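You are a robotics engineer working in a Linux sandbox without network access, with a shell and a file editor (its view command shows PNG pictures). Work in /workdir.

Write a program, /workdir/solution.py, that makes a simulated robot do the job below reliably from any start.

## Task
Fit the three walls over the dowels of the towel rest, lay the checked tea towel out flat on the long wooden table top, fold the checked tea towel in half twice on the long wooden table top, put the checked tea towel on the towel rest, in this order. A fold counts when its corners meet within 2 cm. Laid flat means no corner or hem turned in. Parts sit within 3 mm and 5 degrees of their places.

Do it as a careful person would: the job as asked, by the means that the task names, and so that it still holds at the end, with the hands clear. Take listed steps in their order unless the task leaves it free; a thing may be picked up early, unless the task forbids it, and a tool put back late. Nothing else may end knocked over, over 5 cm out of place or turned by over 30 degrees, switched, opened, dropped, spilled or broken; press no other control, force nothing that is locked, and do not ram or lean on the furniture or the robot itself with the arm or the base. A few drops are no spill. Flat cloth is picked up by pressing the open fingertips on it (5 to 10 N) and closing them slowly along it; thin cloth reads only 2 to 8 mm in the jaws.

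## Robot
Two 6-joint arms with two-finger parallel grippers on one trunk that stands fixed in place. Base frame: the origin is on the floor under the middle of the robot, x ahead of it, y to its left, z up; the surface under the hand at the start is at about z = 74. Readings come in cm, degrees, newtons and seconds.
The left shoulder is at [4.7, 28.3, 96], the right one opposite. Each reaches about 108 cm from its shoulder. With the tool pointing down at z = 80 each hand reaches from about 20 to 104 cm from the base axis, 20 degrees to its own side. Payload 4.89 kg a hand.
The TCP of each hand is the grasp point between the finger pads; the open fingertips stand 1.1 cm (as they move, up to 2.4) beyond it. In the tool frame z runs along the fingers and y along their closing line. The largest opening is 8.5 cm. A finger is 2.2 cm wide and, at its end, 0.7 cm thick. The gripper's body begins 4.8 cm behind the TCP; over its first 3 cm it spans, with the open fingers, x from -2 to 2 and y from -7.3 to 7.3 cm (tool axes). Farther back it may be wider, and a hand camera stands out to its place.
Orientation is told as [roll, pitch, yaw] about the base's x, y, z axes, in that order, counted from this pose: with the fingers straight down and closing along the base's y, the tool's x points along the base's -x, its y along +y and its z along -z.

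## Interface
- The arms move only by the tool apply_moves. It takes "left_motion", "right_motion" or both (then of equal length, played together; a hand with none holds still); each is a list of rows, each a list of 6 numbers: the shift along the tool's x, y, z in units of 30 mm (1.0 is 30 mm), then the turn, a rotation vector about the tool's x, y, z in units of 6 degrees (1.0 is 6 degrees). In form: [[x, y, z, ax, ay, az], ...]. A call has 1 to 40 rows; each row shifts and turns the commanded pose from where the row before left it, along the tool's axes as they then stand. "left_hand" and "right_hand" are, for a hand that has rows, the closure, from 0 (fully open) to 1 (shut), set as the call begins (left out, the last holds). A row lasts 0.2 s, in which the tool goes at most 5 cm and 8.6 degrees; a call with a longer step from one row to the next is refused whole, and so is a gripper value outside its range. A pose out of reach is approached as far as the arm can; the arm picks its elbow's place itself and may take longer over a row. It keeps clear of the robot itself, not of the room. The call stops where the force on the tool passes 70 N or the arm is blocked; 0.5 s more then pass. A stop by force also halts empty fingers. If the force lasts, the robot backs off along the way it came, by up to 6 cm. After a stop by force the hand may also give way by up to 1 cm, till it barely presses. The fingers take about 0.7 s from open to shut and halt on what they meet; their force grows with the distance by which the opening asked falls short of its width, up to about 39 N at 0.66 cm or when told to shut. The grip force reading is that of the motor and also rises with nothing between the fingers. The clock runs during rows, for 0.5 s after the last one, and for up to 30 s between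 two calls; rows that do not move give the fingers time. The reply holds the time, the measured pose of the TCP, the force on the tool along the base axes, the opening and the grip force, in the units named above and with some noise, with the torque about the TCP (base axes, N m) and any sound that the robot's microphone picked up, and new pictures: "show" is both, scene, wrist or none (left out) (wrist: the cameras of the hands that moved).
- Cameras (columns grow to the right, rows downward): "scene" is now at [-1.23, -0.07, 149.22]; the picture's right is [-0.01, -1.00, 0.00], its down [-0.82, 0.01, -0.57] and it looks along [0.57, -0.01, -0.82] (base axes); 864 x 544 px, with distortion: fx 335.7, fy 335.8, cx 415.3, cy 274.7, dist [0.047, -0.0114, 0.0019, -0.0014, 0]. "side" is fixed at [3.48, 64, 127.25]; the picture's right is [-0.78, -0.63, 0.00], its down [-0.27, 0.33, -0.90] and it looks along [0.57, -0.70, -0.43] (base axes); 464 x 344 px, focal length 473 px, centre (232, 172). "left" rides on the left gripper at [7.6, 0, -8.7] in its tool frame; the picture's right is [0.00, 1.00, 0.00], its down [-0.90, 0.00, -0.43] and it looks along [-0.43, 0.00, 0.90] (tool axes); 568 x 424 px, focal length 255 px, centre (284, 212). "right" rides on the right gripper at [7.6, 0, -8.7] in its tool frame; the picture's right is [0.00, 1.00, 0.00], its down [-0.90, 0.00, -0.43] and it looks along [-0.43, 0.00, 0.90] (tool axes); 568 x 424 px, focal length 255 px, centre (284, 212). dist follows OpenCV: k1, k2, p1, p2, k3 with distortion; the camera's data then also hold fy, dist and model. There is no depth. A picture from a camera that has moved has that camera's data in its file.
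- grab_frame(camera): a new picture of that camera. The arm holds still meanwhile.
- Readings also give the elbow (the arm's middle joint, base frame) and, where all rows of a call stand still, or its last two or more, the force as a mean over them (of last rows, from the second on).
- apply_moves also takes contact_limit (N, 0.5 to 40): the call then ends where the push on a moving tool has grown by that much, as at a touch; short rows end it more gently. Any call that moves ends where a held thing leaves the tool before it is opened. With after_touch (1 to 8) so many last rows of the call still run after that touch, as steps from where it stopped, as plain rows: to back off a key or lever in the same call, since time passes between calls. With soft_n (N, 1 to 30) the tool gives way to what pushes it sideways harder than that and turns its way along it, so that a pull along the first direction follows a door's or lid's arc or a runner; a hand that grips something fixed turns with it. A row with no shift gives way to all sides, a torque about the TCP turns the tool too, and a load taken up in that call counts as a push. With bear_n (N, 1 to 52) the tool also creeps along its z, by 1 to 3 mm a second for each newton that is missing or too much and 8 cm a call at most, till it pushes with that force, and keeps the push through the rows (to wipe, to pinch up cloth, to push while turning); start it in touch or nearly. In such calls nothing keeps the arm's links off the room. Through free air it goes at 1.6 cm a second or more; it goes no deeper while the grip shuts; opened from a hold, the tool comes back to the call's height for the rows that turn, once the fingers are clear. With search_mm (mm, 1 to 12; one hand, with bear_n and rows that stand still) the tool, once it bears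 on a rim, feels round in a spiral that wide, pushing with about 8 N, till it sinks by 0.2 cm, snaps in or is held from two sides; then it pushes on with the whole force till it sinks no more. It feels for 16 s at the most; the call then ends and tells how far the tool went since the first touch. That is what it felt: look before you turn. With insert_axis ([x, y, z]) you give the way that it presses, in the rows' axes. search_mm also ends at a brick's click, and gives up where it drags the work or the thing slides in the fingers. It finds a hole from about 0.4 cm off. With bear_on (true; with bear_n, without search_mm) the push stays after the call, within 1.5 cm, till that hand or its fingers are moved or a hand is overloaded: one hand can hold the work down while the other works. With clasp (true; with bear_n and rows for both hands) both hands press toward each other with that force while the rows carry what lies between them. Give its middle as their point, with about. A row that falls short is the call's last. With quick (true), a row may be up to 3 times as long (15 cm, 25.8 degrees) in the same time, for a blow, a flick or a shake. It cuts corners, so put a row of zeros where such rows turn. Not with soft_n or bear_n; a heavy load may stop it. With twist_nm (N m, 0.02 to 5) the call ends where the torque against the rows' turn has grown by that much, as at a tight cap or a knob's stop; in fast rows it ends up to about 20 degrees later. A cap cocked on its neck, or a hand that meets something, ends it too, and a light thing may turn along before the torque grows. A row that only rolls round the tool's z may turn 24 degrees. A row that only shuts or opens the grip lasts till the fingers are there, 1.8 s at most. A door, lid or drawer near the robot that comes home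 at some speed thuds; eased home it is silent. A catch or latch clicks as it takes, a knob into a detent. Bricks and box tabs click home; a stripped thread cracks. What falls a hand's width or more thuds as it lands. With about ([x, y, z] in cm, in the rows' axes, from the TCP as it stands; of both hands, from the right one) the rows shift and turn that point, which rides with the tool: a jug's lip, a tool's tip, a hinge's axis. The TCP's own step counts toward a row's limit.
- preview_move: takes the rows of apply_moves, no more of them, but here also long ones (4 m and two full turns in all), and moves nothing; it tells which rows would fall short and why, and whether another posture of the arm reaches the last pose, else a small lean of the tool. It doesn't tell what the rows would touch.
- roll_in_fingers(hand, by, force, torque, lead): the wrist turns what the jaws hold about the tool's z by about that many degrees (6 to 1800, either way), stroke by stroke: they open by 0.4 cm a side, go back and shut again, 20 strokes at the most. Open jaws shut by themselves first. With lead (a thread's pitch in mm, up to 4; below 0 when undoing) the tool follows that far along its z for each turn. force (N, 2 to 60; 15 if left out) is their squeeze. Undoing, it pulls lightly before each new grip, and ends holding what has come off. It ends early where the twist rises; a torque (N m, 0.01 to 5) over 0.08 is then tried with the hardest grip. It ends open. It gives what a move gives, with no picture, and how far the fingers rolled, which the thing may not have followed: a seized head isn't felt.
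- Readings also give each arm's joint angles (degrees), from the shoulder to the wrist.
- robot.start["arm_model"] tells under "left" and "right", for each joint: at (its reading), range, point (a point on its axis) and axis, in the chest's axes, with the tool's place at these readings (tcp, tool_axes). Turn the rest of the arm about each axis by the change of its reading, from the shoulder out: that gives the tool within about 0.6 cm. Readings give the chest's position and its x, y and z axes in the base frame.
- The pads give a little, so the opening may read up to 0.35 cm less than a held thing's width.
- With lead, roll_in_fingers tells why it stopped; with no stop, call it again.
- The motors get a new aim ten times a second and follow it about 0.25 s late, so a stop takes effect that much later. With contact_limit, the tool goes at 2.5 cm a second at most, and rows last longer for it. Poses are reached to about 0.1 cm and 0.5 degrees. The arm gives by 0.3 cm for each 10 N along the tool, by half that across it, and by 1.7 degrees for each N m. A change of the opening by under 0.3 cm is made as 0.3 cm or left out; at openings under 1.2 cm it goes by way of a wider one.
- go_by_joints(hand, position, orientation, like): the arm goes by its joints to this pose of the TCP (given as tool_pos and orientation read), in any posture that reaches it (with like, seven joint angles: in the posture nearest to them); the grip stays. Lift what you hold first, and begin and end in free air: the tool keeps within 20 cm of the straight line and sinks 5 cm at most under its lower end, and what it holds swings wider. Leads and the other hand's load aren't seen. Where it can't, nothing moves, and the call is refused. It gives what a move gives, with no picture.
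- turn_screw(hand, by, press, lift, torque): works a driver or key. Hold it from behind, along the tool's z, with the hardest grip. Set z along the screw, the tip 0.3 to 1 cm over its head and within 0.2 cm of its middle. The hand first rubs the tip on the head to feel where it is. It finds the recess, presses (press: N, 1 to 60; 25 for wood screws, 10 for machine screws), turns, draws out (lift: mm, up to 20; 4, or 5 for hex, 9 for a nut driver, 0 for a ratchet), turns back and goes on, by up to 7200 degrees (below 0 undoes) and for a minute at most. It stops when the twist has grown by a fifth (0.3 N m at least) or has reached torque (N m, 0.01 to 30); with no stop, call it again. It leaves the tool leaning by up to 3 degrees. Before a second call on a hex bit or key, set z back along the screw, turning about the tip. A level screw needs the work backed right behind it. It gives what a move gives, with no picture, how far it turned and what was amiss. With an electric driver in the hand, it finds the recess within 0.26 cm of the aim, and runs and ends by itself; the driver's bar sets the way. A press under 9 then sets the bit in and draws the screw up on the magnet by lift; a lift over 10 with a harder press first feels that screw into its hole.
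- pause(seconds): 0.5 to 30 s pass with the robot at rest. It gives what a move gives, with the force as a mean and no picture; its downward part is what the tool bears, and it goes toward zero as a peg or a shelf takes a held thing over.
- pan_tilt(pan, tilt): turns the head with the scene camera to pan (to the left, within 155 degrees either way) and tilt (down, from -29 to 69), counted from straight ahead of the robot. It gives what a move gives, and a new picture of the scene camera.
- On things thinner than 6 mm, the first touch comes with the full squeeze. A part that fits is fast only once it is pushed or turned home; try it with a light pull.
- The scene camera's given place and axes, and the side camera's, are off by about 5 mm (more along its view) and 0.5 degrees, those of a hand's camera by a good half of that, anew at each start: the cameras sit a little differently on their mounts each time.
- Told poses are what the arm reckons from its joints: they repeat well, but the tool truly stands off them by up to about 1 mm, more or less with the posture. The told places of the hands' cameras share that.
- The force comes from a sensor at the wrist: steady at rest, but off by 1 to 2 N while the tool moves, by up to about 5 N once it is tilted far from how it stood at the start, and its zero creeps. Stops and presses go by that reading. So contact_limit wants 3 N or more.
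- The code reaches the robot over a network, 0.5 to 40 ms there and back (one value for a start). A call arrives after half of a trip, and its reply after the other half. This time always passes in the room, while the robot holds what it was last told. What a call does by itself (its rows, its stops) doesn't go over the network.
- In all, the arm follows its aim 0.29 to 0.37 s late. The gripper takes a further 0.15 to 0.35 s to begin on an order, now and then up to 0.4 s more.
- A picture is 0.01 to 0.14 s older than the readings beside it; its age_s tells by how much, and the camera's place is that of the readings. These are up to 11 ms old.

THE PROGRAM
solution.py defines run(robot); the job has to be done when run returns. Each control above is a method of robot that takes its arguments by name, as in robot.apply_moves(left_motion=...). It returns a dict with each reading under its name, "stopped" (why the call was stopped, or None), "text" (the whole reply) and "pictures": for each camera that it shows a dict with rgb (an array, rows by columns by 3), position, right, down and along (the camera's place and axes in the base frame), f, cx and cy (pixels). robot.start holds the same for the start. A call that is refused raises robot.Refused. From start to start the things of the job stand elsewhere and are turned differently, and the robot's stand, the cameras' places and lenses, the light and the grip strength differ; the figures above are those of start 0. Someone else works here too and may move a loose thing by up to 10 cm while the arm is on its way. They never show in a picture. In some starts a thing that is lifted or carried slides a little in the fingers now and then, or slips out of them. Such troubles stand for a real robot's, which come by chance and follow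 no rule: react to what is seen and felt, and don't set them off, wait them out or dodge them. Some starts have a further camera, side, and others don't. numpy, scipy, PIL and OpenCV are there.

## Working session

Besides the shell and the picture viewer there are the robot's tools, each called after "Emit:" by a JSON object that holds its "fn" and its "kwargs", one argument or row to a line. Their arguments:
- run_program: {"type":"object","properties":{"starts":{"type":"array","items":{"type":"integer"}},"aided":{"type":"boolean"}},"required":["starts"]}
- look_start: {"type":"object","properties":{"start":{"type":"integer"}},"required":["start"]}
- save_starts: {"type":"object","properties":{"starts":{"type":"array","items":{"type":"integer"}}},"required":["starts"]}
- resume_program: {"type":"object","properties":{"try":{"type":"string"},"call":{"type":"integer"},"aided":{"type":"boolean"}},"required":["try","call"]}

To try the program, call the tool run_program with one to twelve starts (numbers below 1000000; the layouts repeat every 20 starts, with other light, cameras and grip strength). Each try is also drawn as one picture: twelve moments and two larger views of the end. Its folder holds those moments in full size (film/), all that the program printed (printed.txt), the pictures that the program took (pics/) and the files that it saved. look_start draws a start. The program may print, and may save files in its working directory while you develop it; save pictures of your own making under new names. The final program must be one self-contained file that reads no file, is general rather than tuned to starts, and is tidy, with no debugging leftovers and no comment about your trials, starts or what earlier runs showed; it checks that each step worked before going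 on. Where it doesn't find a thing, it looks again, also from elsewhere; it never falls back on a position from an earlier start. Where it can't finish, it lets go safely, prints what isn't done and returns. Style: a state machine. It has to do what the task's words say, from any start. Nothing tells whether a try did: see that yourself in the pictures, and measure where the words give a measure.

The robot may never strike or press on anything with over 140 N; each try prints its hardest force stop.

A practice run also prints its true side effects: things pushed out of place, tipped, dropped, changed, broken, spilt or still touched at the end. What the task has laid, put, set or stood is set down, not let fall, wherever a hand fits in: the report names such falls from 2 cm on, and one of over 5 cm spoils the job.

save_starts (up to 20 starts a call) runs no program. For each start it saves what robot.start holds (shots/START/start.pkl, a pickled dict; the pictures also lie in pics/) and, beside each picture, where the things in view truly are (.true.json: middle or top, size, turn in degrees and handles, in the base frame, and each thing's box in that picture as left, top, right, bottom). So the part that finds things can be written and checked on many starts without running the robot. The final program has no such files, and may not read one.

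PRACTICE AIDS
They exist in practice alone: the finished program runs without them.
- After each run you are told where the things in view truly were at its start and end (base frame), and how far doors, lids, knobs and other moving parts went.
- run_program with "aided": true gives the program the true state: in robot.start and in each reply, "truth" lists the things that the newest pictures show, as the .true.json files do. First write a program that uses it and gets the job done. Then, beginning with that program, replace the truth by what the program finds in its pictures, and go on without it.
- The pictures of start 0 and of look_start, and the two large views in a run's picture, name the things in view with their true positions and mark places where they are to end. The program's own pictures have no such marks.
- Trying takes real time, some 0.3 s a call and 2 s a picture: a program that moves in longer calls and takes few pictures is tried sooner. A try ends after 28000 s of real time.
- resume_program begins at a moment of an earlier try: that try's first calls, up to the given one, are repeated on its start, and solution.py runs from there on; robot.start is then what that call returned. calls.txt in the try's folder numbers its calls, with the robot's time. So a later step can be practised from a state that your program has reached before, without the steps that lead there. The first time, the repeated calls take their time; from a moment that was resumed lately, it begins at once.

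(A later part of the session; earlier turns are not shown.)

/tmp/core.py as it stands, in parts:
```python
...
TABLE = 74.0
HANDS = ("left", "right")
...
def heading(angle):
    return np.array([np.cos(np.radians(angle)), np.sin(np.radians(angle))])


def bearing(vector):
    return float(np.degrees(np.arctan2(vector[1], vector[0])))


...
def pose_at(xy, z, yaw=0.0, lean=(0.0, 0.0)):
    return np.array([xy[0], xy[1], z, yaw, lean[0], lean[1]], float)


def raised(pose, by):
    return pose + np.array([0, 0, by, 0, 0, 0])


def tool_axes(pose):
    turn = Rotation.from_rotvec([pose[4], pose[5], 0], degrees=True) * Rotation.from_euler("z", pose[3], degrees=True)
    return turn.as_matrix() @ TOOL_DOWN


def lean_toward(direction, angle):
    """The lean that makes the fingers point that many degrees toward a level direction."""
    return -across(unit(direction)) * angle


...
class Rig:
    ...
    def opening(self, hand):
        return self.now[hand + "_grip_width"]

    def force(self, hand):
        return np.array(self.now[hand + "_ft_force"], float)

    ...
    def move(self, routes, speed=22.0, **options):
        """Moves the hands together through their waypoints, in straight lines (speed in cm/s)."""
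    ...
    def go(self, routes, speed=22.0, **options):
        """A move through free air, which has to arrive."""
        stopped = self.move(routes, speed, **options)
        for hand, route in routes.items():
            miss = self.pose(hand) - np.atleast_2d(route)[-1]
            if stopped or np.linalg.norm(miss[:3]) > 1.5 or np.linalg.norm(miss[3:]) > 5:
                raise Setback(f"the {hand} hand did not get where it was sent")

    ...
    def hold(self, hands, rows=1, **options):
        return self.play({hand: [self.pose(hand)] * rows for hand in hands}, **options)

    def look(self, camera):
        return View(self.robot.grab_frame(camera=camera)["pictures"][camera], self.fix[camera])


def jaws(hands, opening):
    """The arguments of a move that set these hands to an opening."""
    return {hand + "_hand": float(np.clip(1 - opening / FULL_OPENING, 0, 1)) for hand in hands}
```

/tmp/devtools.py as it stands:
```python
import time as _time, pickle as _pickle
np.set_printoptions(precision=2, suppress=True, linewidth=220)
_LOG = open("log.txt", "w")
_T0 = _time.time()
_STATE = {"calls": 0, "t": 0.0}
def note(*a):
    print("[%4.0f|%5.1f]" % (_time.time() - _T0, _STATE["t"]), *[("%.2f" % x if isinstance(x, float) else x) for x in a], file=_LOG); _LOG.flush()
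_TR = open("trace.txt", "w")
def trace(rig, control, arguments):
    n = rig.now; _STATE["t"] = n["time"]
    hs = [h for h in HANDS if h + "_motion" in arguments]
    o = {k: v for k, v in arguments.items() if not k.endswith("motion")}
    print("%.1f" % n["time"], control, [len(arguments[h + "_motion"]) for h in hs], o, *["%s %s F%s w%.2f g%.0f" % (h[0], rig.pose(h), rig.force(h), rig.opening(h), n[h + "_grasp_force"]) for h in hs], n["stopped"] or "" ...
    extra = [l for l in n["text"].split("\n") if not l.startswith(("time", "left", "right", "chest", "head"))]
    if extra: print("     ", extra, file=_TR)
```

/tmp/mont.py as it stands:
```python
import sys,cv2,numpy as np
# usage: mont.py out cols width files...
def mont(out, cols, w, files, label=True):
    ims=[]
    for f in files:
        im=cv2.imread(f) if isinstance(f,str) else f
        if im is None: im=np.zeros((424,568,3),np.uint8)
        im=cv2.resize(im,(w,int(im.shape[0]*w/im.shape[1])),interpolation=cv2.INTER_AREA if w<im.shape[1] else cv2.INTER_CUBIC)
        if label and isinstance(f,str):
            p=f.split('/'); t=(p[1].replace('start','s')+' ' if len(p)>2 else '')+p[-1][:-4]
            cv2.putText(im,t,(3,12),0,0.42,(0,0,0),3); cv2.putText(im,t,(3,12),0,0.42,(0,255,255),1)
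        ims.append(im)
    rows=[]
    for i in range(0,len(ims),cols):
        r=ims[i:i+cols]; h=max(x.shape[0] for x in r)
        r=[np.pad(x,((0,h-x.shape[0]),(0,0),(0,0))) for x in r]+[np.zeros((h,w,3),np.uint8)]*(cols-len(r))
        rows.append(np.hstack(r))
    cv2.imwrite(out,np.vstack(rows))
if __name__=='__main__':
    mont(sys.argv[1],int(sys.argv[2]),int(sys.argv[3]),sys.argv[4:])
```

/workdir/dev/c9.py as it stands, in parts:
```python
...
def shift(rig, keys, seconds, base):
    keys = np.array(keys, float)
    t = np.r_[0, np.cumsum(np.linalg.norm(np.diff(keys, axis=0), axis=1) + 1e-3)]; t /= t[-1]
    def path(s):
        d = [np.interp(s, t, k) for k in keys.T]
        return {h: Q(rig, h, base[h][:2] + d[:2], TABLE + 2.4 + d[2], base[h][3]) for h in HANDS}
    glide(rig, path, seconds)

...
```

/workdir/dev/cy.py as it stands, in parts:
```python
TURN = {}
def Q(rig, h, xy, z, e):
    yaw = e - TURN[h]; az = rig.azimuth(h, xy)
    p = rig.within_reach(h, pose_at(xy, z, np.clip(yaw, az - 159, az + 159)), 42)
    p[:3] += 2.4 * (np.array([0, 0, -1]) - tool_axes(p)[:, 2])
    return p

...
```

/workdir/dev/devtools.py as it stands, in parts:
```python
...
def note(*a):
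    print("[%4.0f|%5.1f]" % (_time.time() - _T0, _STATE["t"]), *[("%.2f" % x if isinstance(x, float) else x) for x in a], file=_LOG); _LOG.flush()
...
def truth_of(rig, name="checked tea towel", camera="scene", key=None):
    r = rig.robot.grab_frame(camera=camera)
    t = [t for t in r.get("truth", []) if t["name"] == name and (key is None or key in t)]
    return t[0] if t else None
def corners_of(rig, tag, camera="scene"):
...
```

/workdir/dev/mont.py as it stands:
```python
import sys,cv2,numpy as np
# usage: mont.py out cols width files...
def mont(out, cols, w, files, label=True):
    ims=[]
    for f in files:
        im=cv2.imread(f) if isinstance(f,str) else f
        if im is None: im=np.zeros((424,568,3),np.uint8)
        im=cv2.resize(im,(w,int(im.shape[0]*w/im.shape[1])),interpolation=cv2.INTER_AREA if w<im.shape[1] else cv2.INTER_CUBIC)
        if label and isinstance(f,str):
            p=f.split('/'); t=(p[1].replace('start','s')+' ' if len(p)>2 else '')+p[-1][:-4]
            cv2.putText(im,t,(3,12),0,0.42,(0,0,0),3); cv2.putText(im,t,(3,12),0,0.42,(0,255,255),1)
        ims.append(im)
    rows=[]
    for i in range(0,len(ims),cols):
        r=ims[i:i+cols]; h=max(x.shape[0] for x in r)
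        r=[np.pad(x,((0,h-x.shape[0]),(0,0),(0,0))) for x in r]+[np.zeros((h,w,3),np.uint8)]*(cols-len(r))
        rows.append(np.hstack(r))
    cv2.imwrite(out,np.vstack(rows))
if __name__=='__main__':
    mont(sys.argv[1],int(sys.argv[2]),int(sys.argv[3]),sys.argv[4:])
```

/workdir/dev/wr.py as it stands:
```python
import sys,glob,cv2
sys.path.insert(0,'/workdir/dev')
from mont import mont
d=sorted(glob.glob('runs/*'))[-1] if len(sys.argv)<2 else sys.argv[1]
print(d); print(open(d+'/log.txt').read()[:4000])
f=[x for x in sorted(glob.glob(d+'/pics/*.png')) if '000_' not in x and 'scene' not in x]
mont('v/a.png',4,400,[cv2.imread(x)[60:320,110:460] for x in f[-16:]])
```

View /workdir/v/a.png

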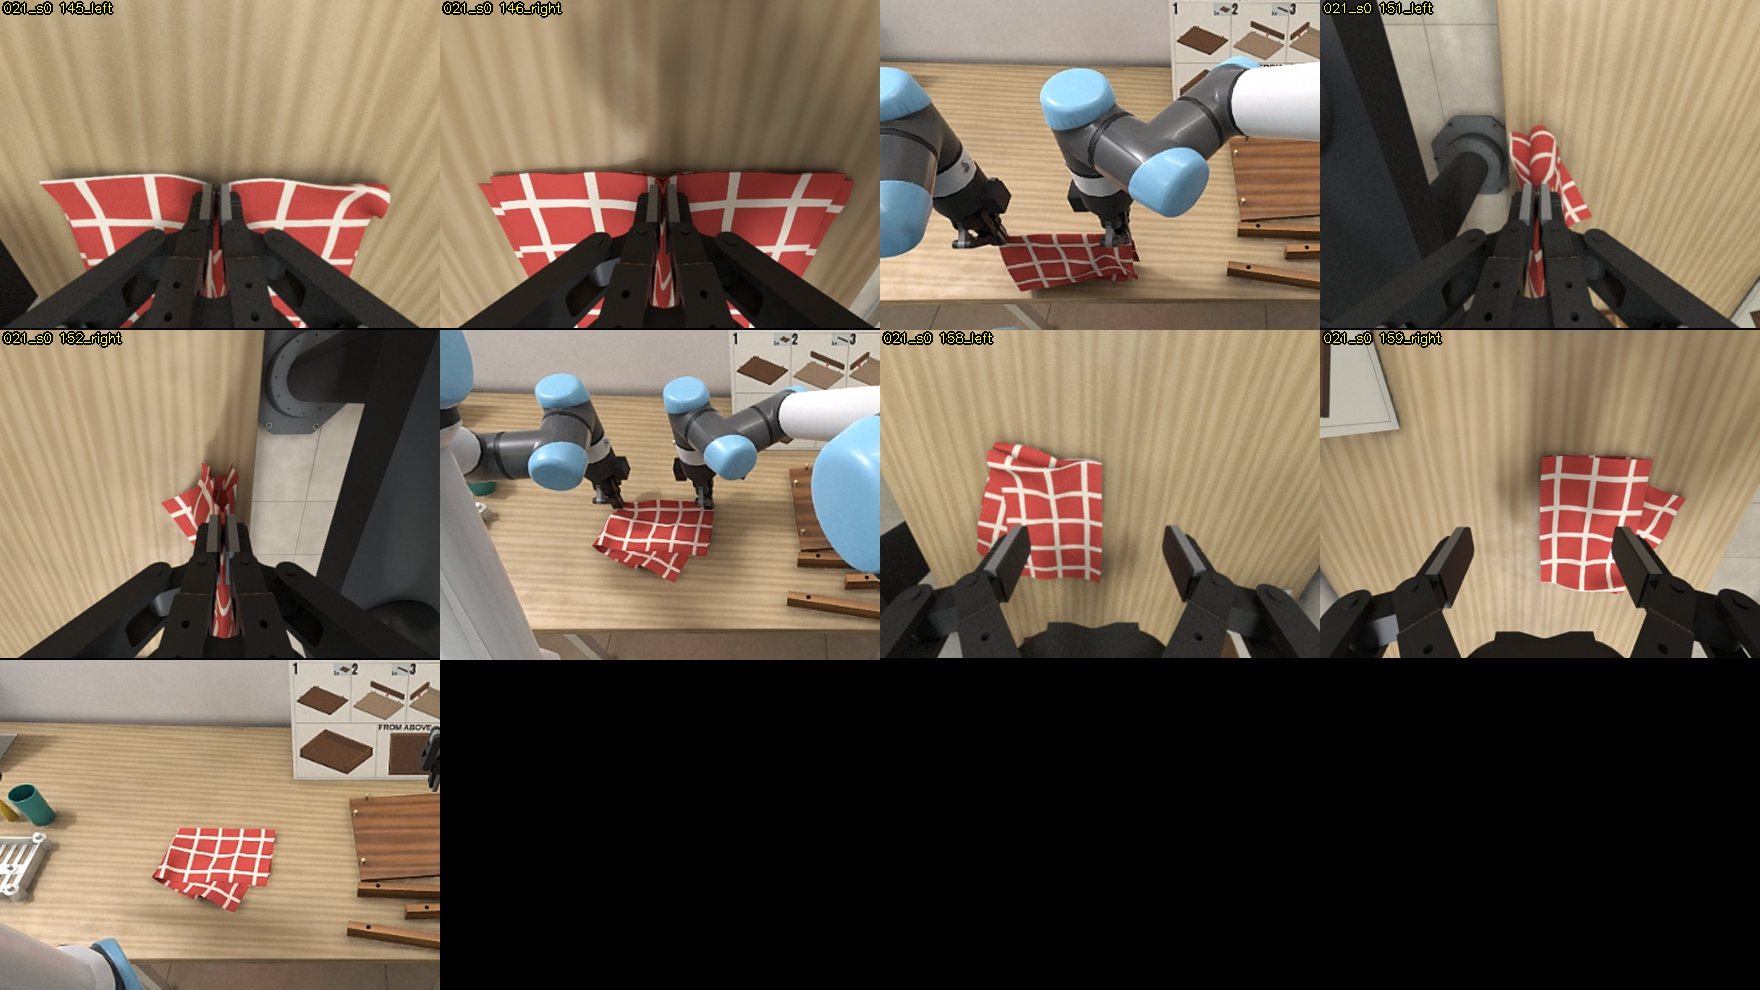

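```bash
cd /workdir; cat > dev/c11.py <<'E'
H = "right"
def tip(p, z, yaw, lean=0.0):
    """pose with the middle of the fingertips' lowest edge... lean: fingers point toward +y"""
    pose = pose_at(p, z, yaw, lean_toward([0, 1], lean))
    pose[:3] += 2.4 * (np.array([0, 0, -1]) - tool_axes(pose)[:, 2]); pose[2] += 1.1 * np.sin(np.radians(abs(lean)))
    return pose
def down(rig, pose, w, press):
    rig.go({H: [raised(pose, 4), raised(pose, 0.7)]}, speed=[22, 12], **jaws([H], w))
    for _ in range(4):
        if rig.force(H)[2] > 0.6 * press: break
        rig.hold([H], 4, bear_n=press)
def shut(rig, w, press, tag):
    z = rig.pose(H)[2]
    for k in (w / 2, 0): rig.hold([H], 1, bear_n=press, **jaws([H], k))
    rig.move({H: raised(rig.pose(H), 4)}, speed=8, **jaws([H], 0))
    note(tag, z, rig.opening(H), rig.now[H + "_grasp_force"]); rig.look(H)
    corners_of(rig, "    ")
    rig.go({H: raised(rig.pose(H), -3.6)}, speed=8)
    rig.hold([H], 1, bear_n=3, **jaws([H], w))
    rig.go({H: raised(rig.pose(H), 5)}); rig.look(H)
def main(rig, robot):
    T = TABLE + 2.4
    # expose
    down(rig, tip((49.4, 15.4), T, 90), 4.4, 5)
    rig.move({H: rig.pose(H) + [0, 1.3, 0, 0, 0, 0]}, speed=3, bear_n=5)
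    rig.go({H: raised(rig.pose(H), 3)}); rig.look(H)
    corners_of(rig, "exposed")
    down(rig, tip((49.4, 15.3), T, 90, 8), 4.4, 7); shut(rig, 4.4, 7, "expose")
    K = corners_of(rig, "after")
    down(rig, tip((40.0, K[2, 1] + 0.8), T, 90), 4.4, 22); shut(rig, 4.4, 22, "hard")
    K = corners_of(rig, "after")
    down(rig, tip((58.0, K[1, 1] - 0.3), T, 90, 20), 4.4, 5)
    rig.move({H: rig.pose(H) + [0, 1.8, 0, 0, 0, 0]}, speed=3, bear_n=5); rig.look(H)
    shut(rig, 4.4, 7, "wedge")
E
cat dev/core.py dev/devtools.py dev/cy.py dev/c11.py > solution.py
```

```text
(no output)
```

Emit:
{"fn": "resume_program", "kwargs": {
  "try": "020_start0",
  "call": 107,
  "aided": true
}}

```text
start 0: the program ran to its end; ended at 252 s after 44 calls; force stops 0; side effects: none; picture: runs/022_start0/film.png
truly, at the start (base frame, cm): towel rest middle [59.5, -20.5, 75.5], turned -85.0 degrees; long wall middle [42.9, -20.7, 75.8], turned -92.0 degrees; short wall middle [38.6, -25.6, 75.8], turned -88.0 degrees; short wall middle [32.8, -13.7, 75.8], turned -99.0 degrees; checked tea towel middle [58.2, 27.0, 76.5], its own corners [[62.2, 36.5, 76.3], [50.5, 26.9, 75.8], [50.6, 21.5, 77.7], [67.2, 25.4, 74.1]], 21% lying open; long wooden table top top [64.0, 10.0, 74.0], turned 90.0 degrees; towel rest top [58.6, -20.6, 75.2], turned -85.0 degrees; sponge box middle [64.0, -55.5, 75.8], turned -90.0 degrees; descaler box middle [54.5, -48.0, 75.4], turned 0.0 degrees; scourer box middle [51.5, -56.5, 75.9], turned 0.0 degrees; towel rest leaflet middle [86.9, -10.6, 87.3], turned -89.0 degrees; glove box middle [41.0, -48.0, 75.3], turned 0.0 degrees; dish soap box middle [39.0, -56.5, 75.5], turned 0.0 degrees; brown carton left top flap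 middle [57.0, -73.0, 74.9], turned to 0.0 degrees (shut 90.0, open 0.0)
truly, at the end (base frame, cm): towel rest middle [59.5, -20.5, 75.5], turned -85.0 degrees; long wall middle [42.9, -20.7, 75.8], turned -92.0 degrees; short wall middle [38.6, -25.6, 75.8], turned -88.0 degrees; short wall middle [32.8, -13.7, 75.8], turned -99.0 degrees; checked tea towel middle [50.0, 24.0, 74.4], its own corners [[61.2, 13.7, 74.1], [60.9, 17.7, 74.1], [36.0, 13.0, 74.1], [37.5, 12.6, 74.8]], 47% lying open; long wooden table top top [64.0, 10.0, 74.0], turned 90.0 degrees; towel rest top [58.6, -20.6, 75.2], turned -85.0 degrees; cutlery cup middle [63.5, 67.5, 78.3], turned -90.0 degrees; glass tier middle [49.0, 74.8, 76.1], turned -90.0 degrees; towel rest leaflet middle [86.9, -10.6, 87.3], turned -89.0 degrees; drying peg middle [63.5, 74.4, 77.4], turned -90.0 degrees; drying peg middle [63.5, 80.2, 77.4], turned -90.0 degrees
truly, parts that move: brown carton left top flap turns from 90 (shut) to 0 (open) degrees: 0 at the start, 0 to 0 on the way, 0 at the end
```

```bash
cd /workdir; sed -i 's/\[60:320,110:460\]/[90:310,60:510]/; s/4,400/4,450/' dev/wr.py; python3 dev/wr.py
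```

```text
runs/022_start0
[  26|208.1] exposed [[64.3, 14.3, 74.3], [64.1, 14.3, 74.1], [34.7, 14.4, 74.1], [35.0, 14.1, 74.8]] 0.50 76.30
[  74|219.6] expose 76.51 0.29 15.60
[  77|219.6]      [[61.0, 12.5, 74.3], [63.0, 13.5, 74.1], [36.6, 13.3, 74.1], [37.9, 12.7, 74.7]] 0.47 79.90
[  93|223.5] after [[61.4, 12.7, 74.5], [63.4, 13.7, 74.1], [35.0, 14.2, 74.1], [36.1, 13.5, 74.8]] 0.50 76.40
[ 123|232.4] hard 76.39 0.24 39.00
[ 125|232.4]      [[61.6, 12.7, 74.3], [63.5, 13.7, 74.1], [35.0, 14.1, 74.1], [39.4, 13.7, 75.3]] 0.49 78.80
[ 137|236.3] after [[61.6, 12.7, 74.3], [63.5, 13.7, 74.1], [34.5, 14.2, 74.1], [36.0, 13.7, 74.6]] 0.50 75.90
[ 171|247.9] wedge 76.50 0.40 38.60
[ 173|247.9]      [[58.7, 15.3, 76.0], [58.6, 16.7, 74.5], [36.1, 13.0, 74.1], [37.6, 12.5, 74.6]] 0.45 79.90
```

View /workdir/v/a.png

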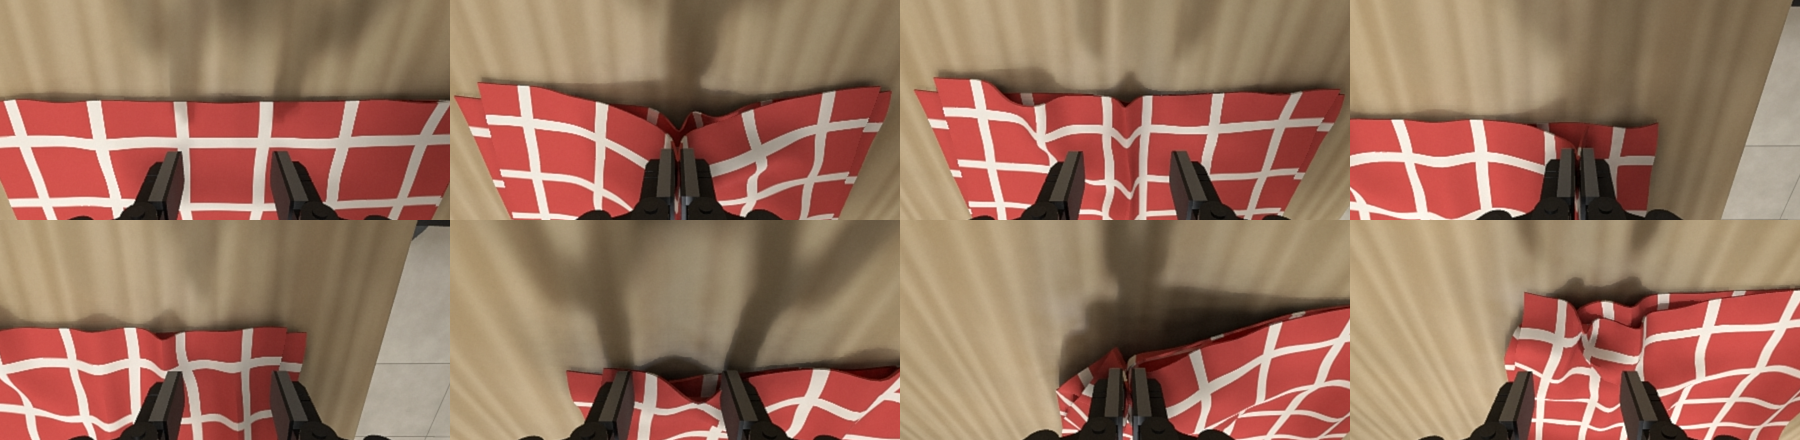

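```bash
cd /workdir; cat > dev/c12.py <<'E'
def tipp(p, z, yaw, toward=(0, 1), lean=0.0):
    pose = pose_at(p, z, yaw, lean_toward(toward, lean))
    pose[:3] += 2.4 * (np.array([0, 0, -1]) - tool_axes(pose)[:, 2]); pose[2] += 1.1 * np.sin(np.radians(abs(lean)))
    return pose
def down(rig, poses, w, press):
    rig.go({h: [raised(p, 8), raised(p, 0.7)] for h, p in poses.items()}, speed=[22, 12], **jaws(poses, w))
    for _ in range(4):
        todo = [h for h in poses if rig.force(h)[2] < 0.6 * press]
        if not todo: break
        rig.hold(todo, 4, bear_n=press)
def shut(rig, hs, w, press, lift=2):
    for k in (w / 2, 0): rig.hold(hs, 1, bear_n=press, **jaws(hs, k))
    rig.move({h: raised(rig.pose(h), lift) for h in hs}, speed=8, **jaws(hs, 0))
    note("shut", [(h, rig.opening(h), rig.now[h + "_grasp_force"]) for h in hs])
def finish(rig, half, lay, back, tag):
    base = {h: rig.pose(h) for h in HANDS}
    for h in HANDS: base[h][:3] += 2.4 * (tool_axes(base[h])[:, 2] + [0, 0, 1]); TURN[h] = 0
    hang = half - 2.5
    K = lambda s, z: [*(s * lay), z]
    rig.go({h: Q(rig, h, base[h][:2], TABLE + 2.4 + 4, base[h][3]) for h in HANDS}, speed=8)
    rig.look("right")
    shift(rig, [K(0, 4), K(0, 0.6 * hang), K(-back, hang + 2)], 2 + half / 10, base)
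    rig.hold(HANDS, 3)
    corners_of(rig, "hanging")
    rig.look("right")
    s1 = -back + 12
    shift(rig, [K(-back, hang + 2), K(s1, hang - 3), K(s1 + hang - 3, 2), K(s1 + hang, 0.7)], 3 + half / 10, base)
    rig.hold(HANDS, **jaws(HANDS, 3))
    rig.go({h: [rig.pose(h) + np.r_[1.5 * lay, 2.5, 0, 0, 0], rig.pose(h) + np.r_[1.5 * lay, 14, 0, 0, 0]] for h in HANDS}, speed=12)
    rig.hold(HANDS, **jaws(HANDS, 8.5))
    for h in HANDS: rig.look(h)
    K = corners_of(rig, tag)
    note("   gaps", [round(float(np.linalg.norm(K[i] - K[j])), 1) for i, j in ((0, 1), (3, 2), (0, 3), (1, 2), (0, 2), (1, 3))])
def main(rig, robot):
    T = TABLE + 2.4
    t = truth_of(rig); K = np.array(t["own_corners"])[:, :2]
    a, b = sorted([(K[0] + K[1]) / 2, (K[2] + K[3]) / 2], key=lambda p: p[0])
    yaw = bearing(b - a); hem = (a + b) / 2; v = heading(yaw + 90)
    left = tipp(hem + 21.3 * v, T, yaw - 90)
    if VARIANT == "tent":
        down(rig, {"left": left, "right": tipp(hem + 0.9 * v, T, yaw + 90)}, 4.4, 7)
        shut(rig, HANDS, 4.4, 7, lift=5)
        rig.go({h: raised(rig.pose(h), -2.5) for h in HANDS}, speed=8)
        rig.look("right")
        rig.hold(["right"], **jaws(["right"], 4.4)); rig.look("right")
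        p = rig.pose("right"); p[2] = T + 0.7
        rig.go({"right": p}, speed=6); rig.hold(["right"], 3, bear_n=3)
        shut(rig, ["right"], 4.4, 3)
    if VARIANT == "wedge":
        down(rig, {"left": left, "right": tipp(hem - 0.3 * v, T, yaw + 90, v, 20)}, 4.4, 5)
        rig.move({"right": rig.pose("right") + np.r_[1.5 * v, 0, 0, 0, 0]}, speed=3, bear_n=5); rig.look("right")
        shut(rig, HANDS, 4.4, 7)
    finish(rig, 15, heading(yaw), 16, "fold2")
E
cat dev/core.py dev/devtools.py dev/cy.py dev/c9.py dev/c12.py > solution.py; echo 'VARIANT="tent"' >> solution.py
```

```text
(no output)
```

Emit:
{"fn": "resume_program", "kwargs": {
  "try": "020_start0",
  "call": 107,
  "aided": true
}}

```text
start 0: the program ran to its end; ended at 244 s after 29 calls; force stops 0; side effects: none; picture: runs/023_start0/film.png
truly, at the start (base frame, cm): towel rest middle [59.5, -20.5, 75.5], turned -85.0 degrees; long wall middle [42.9, -20.7, 75.8], turned -92.0 degrees; short wall middle [38.6, -25.6, 75.8], turned -88.0 degrees; short wall middle [32.8, -13.7, 75.8], turned -99.0 degrees; checked tea towel middle [58.2, 27.0, 76.5], its own corners [[62.2, 36.5, 76.3], [50.5, 26.9, 75.8], [50.6, 21.5, 77.7], [67.2, 25.4, 74.1]], 21% lying open; long wooden table top top [64.0, 10.0, 74.0], turned 90.0 degrees; towel rest top [58.6, -20.6, 75.2], turned -85.0 degrees; sponge box middle [64.0, -55.5, 75.8], turned -90.0 degrees; descaler box middle [54.5, -48.0, 75.4], turned 0.0 degrees; scourer box middle [51.5, -56.5, 75.9], turned 0.0 degrees; towel rest leaflet middle [86.9, -10.6, 87.3], turned -89.0 degrees; glove box middle [41.0, -48.0, 75.3], turned 0.0 degrees; dish soap box middle [39.0, -56.5, 75.5], turned 0.0 degrees; brown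 carton left top flap middle [57.0, -73.0, 74.9], turned to 0.0 degrees (shut 90.0, open 0.0)
truly, at the end (base frame, cm): towel rest middle [59.5, -20.5, 75.5], turned -85.0 degrees; long wall middle [42.9, -20.7, 75.8], turned -92.0 degrees; short wall middle [38.6, -25.6, 75.8], turned -88.0 degrees; short wall middle [32.8, -13.7, 75.8], turned -99.0 degrees; checked tea towel middle [50.6, 26.4, 75.0], its own corners [[45.4, 14.6, 74.1], [47.1, 21.2, 74.1], [39.4, 19.7, 74.1], [45.9, 14.3, 74.3]], 30% lying open; long wooden table top top [64.0, 10.0, 74.0], turned 90.0 degrees; towel rest top [58.6, -20.6, 75.2], turned -85.0 degrees; cutlery cup middle [63.5, 67.5, 78.3], turned -90.0 degrees; towel rest leaflet middle [86.9, -10.6, 87.3], turned -89.0 degrees; drying peg middle [63.5, 74.4, 77.4], turned -90.0 degrees; glass tier middle [49.0, 74.8, 76.1], turned -90.0 degrees
truly, parts that move: brown carton left top flap turns from 90 (shut) to 0 (open) degrees: 0 at the start, 0 to 0 on the way, 0 at the end
```

```bash
cd /workdir; echo 'VARIANT="wedge"' >> solution.py
```

```text
(no output)
```

Emit:
{"fn": "resume_program", "kwargs": {
  "try": "020_start0",
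  "call": 107,
  "aided": true
}}

```text
start 0: the program ran to its end; ended at 236 s after 22 calls; force stops 0; side effects: none; picture: runs/024_start0/film.png
truly, at the start (base frame, cm): towel rest middle [59.5, -20.5, 75.5], turned -85.0 degrees; long wall middle [42.9, -20.7, 75.8], turned -92.0 degrees; short wall middle [38.6, -25.6, 75.8], turned -88.0 degrees; short wall middle [32.8, -13.7, 75.8], turned -99.0 degrees; checked tea towel middle [58.2, 27.0, 76.5], its own corners [[62.2, 36.5, 76.3], [50.5, 26.9, 75.8], [50.6, 21.5, 77.7], [67.2, 25.4, 74.1]], 21% lying open; long wooden table top top [64.0, 10.0, 74.0], turned 90.0 degrees; towel rest top [58.6, -20.6, 75.2], turned -85.0 degrees; sponge box middle [64.0, -55.5, 75.8], turned -90.0 degrees; descaler box middle [54.5, -48.0, 75.4], turned 0.0 degrees; scourer box middle [51.5, -56.5, 75.9], turned 0.0 degrees; towel rest leaflet middle [86.9, -10.6, 87.3], turned -89.0 degrees; glove box middle [41.0, -48.0, 75.3], turned 0.0 degrees; dish soap box middle [39.0, -56.5, 75.5], turned 0.0 degrees; brown carton left top flap middle [57.0, -73.0, 74.9], turned to 0.0 degrees (shut 90.0, open 0.0)
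truly, at the end (base frame, cm): towel rest middle [59.5, -20.5, 75.5], turned -85.0 degrees; long wall middle [42.9, -20.7, 75.8], turned -92.0 degrees; short wall middle [38.6, -25.6, 75.8], turned -88.0 degrees; short wall middle [32.8, -13.7, 75.8], turned -99.0 degrees; checked tea towel middle [50.6, 26.6, 74.8], its own corners [[45.3, 14.9, 74.1], [47.1, 20.6, 74.1], [39.0, 20.9, 74.1], [44.9, 14.9, 74.9]], 30% lying open; long wooden table top top [64.0, 10.0, 74.0], turned 90.0 degrees; towel rest top [58.6, -20.6, 75.2], turned -85.0 degrees; cutlery cup middle [63.5, 67.5, 78.3], turned -90.0 degrees; towel rest leaflet middle [86.9, -10.6, 87.3], turned -89.0 degrees; drying peg middle [63.5, 74.4, 77.4], turned -90.0 degrees; glass tier middle [49.0, 74.8, 76.1], turned -90.0 degrees
truly, parts that move: brown carton left top flap turns from 90 (shut) to 0 (open) degrees: 0 at the start, 0 to 0 on the way, 0 at the end
```

```bash
cd /workdir; cat > dev/wr.py <<'E'
import sys,glob,cv2
sys.path.insert(0,'/workdir/dev')
from mont import mont
ds=sorted(glob.glob('runs/*'))[-int(sys.argv[1]) if len(sys.argv)>1 else -1:]
f=[]
for d in ds:
    print(d); print(open(d+'/log.txt').read()[:3000])
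    f+=[x for x in sorted(glob.glob(d+'/pics/*.png')) if '000_' not in x and 'scene' not in x]
mont('v/a.png',4,420,[cv2.imread(x)[60:310,50:520] for x in f[-20:]])
E
python3 dev/wr.py 2
```

```text
runs/023_start0
[  81|216.9] shut [('left', 0.33, 38.5), ('right', 0.29, 6.6)]
[ 135|226.8] shut [('right', 1.23, 32.7)]
[ 180|233.5] hanging [[36.8, 14.8, 75.8], [42.3, 20.4, 74.1], [36.3, 16.9, 74.1], [33.2, 13.7, 77.6]] 0.14 90.40
[ 232|244.1] fold2 [[45.4, 14.6, 74.1], [47.1, 21.2, 74.1], [39.4, 19.7, 74.1], [45.9, 14.3, 74.3]] 0.30 77.90
[ 232|244.1]    gaps [6.8, 8.5, 0.6, 7.8, 7.9, 7.0]

runs/024_start0
[  73|218.4] shut [('left', 0.33, 38.8), ('right', 0.24, 11.3)]
[ 128|225.3] hanging [[37.2, 14.8, 75.9], [41.5, 20.4, 74.1], [32.8, 18.7, 74.1], [31.0, 14.9, 75.5]] 0.13 90.20
[ 192|236.3] fold2 [[45.3, 14.9, 74.1], [47.1, 20.6, 74.1], [39.0, 20.9, 74.1], [44.9, 14.9, 74.9]] 0.30 76.50
[ 192|236.3]    gaps [6.0, 8.5, 0.9, 8.1, 8.7, 6.2]
```

View /workdir/v/a.png

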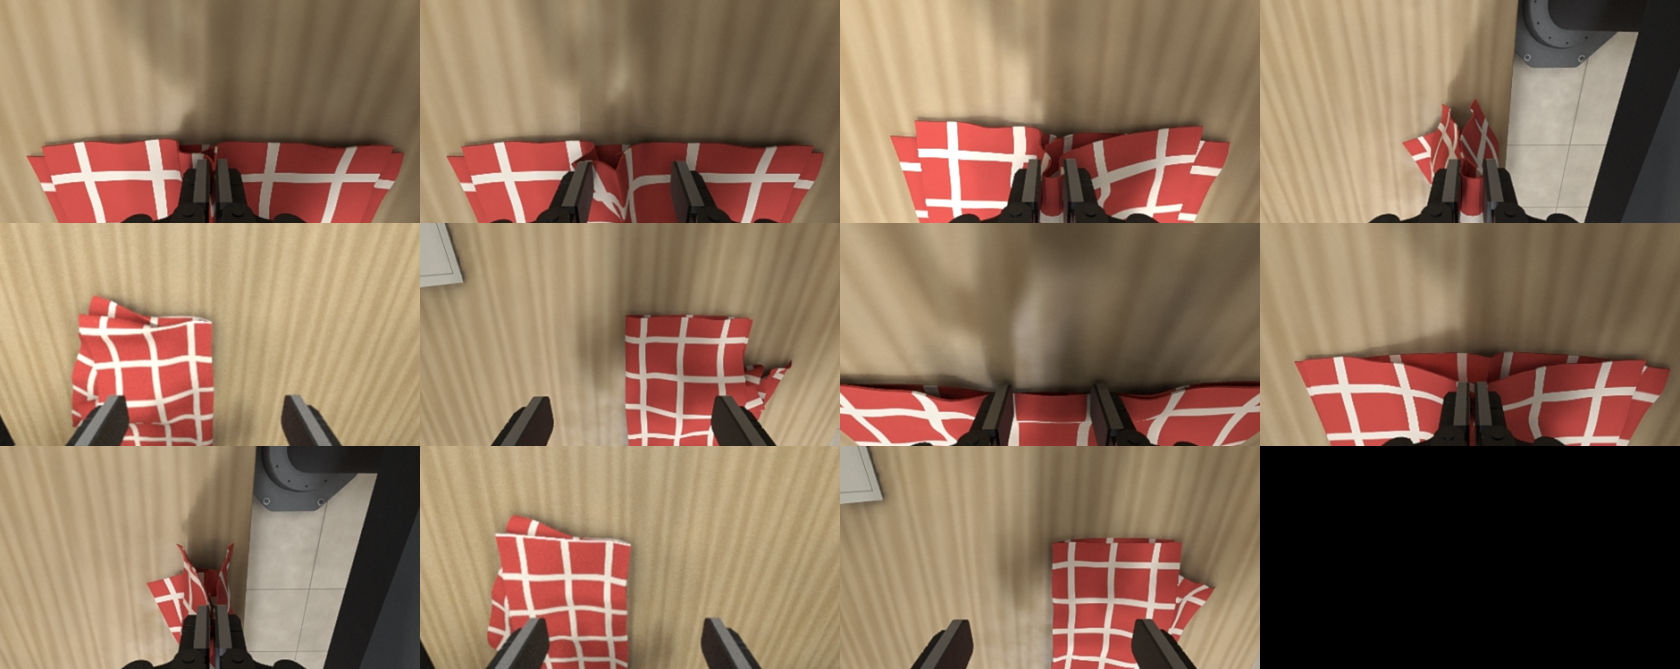

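```bash
cd /workdir; ls dev; wc -l dev/*.py
```

```text
c1.py
c10.py
c11.py
c12.py
c2.py
c3.py
c4.py
c5.py
c6.py
c7.py
c8.py
c9.py
cam0.py
core.py
cx.py
cy.py
devtools.py
e1.py
e2.py
e3.py
last.py
lib0.py
mont.py
off.py
t1.py
t2.py
t3.py
w1.py
walls.py
wallvis.py
wr.py
   79 dev/c1.py
    5 dev/c10.py
   34 dev/c11.py
   53 dev/c12.py
   59 dev/c2.py
   52 dev/c3.py
   23 dev/c4.py
   20 dev/c5.py
   31 dev/c6.py
   37 dev/c7.py
   30 dev/c8.py
   58 dev/c9.py
   14 dev/cam0.py
  274 dev/core.py
   56 dev/cx.py
  110 dev/cy.py
   33 dev/devtools.py
   14 dev/e1.py
   23 dev/e2.py
   24 dev/e3.py
    9 dev/last.py
   48 dev/lib0.py
   20 dev/mont.py
    7 dev/off.py
   24 dev/t1.py
   14 dev/t2.py
   20 dev/t3.py
   12 dev/w1.py
  182 dev/walls.py
  183 dev/wallvis.py
    9 dev/wr.py
 1557 total
```

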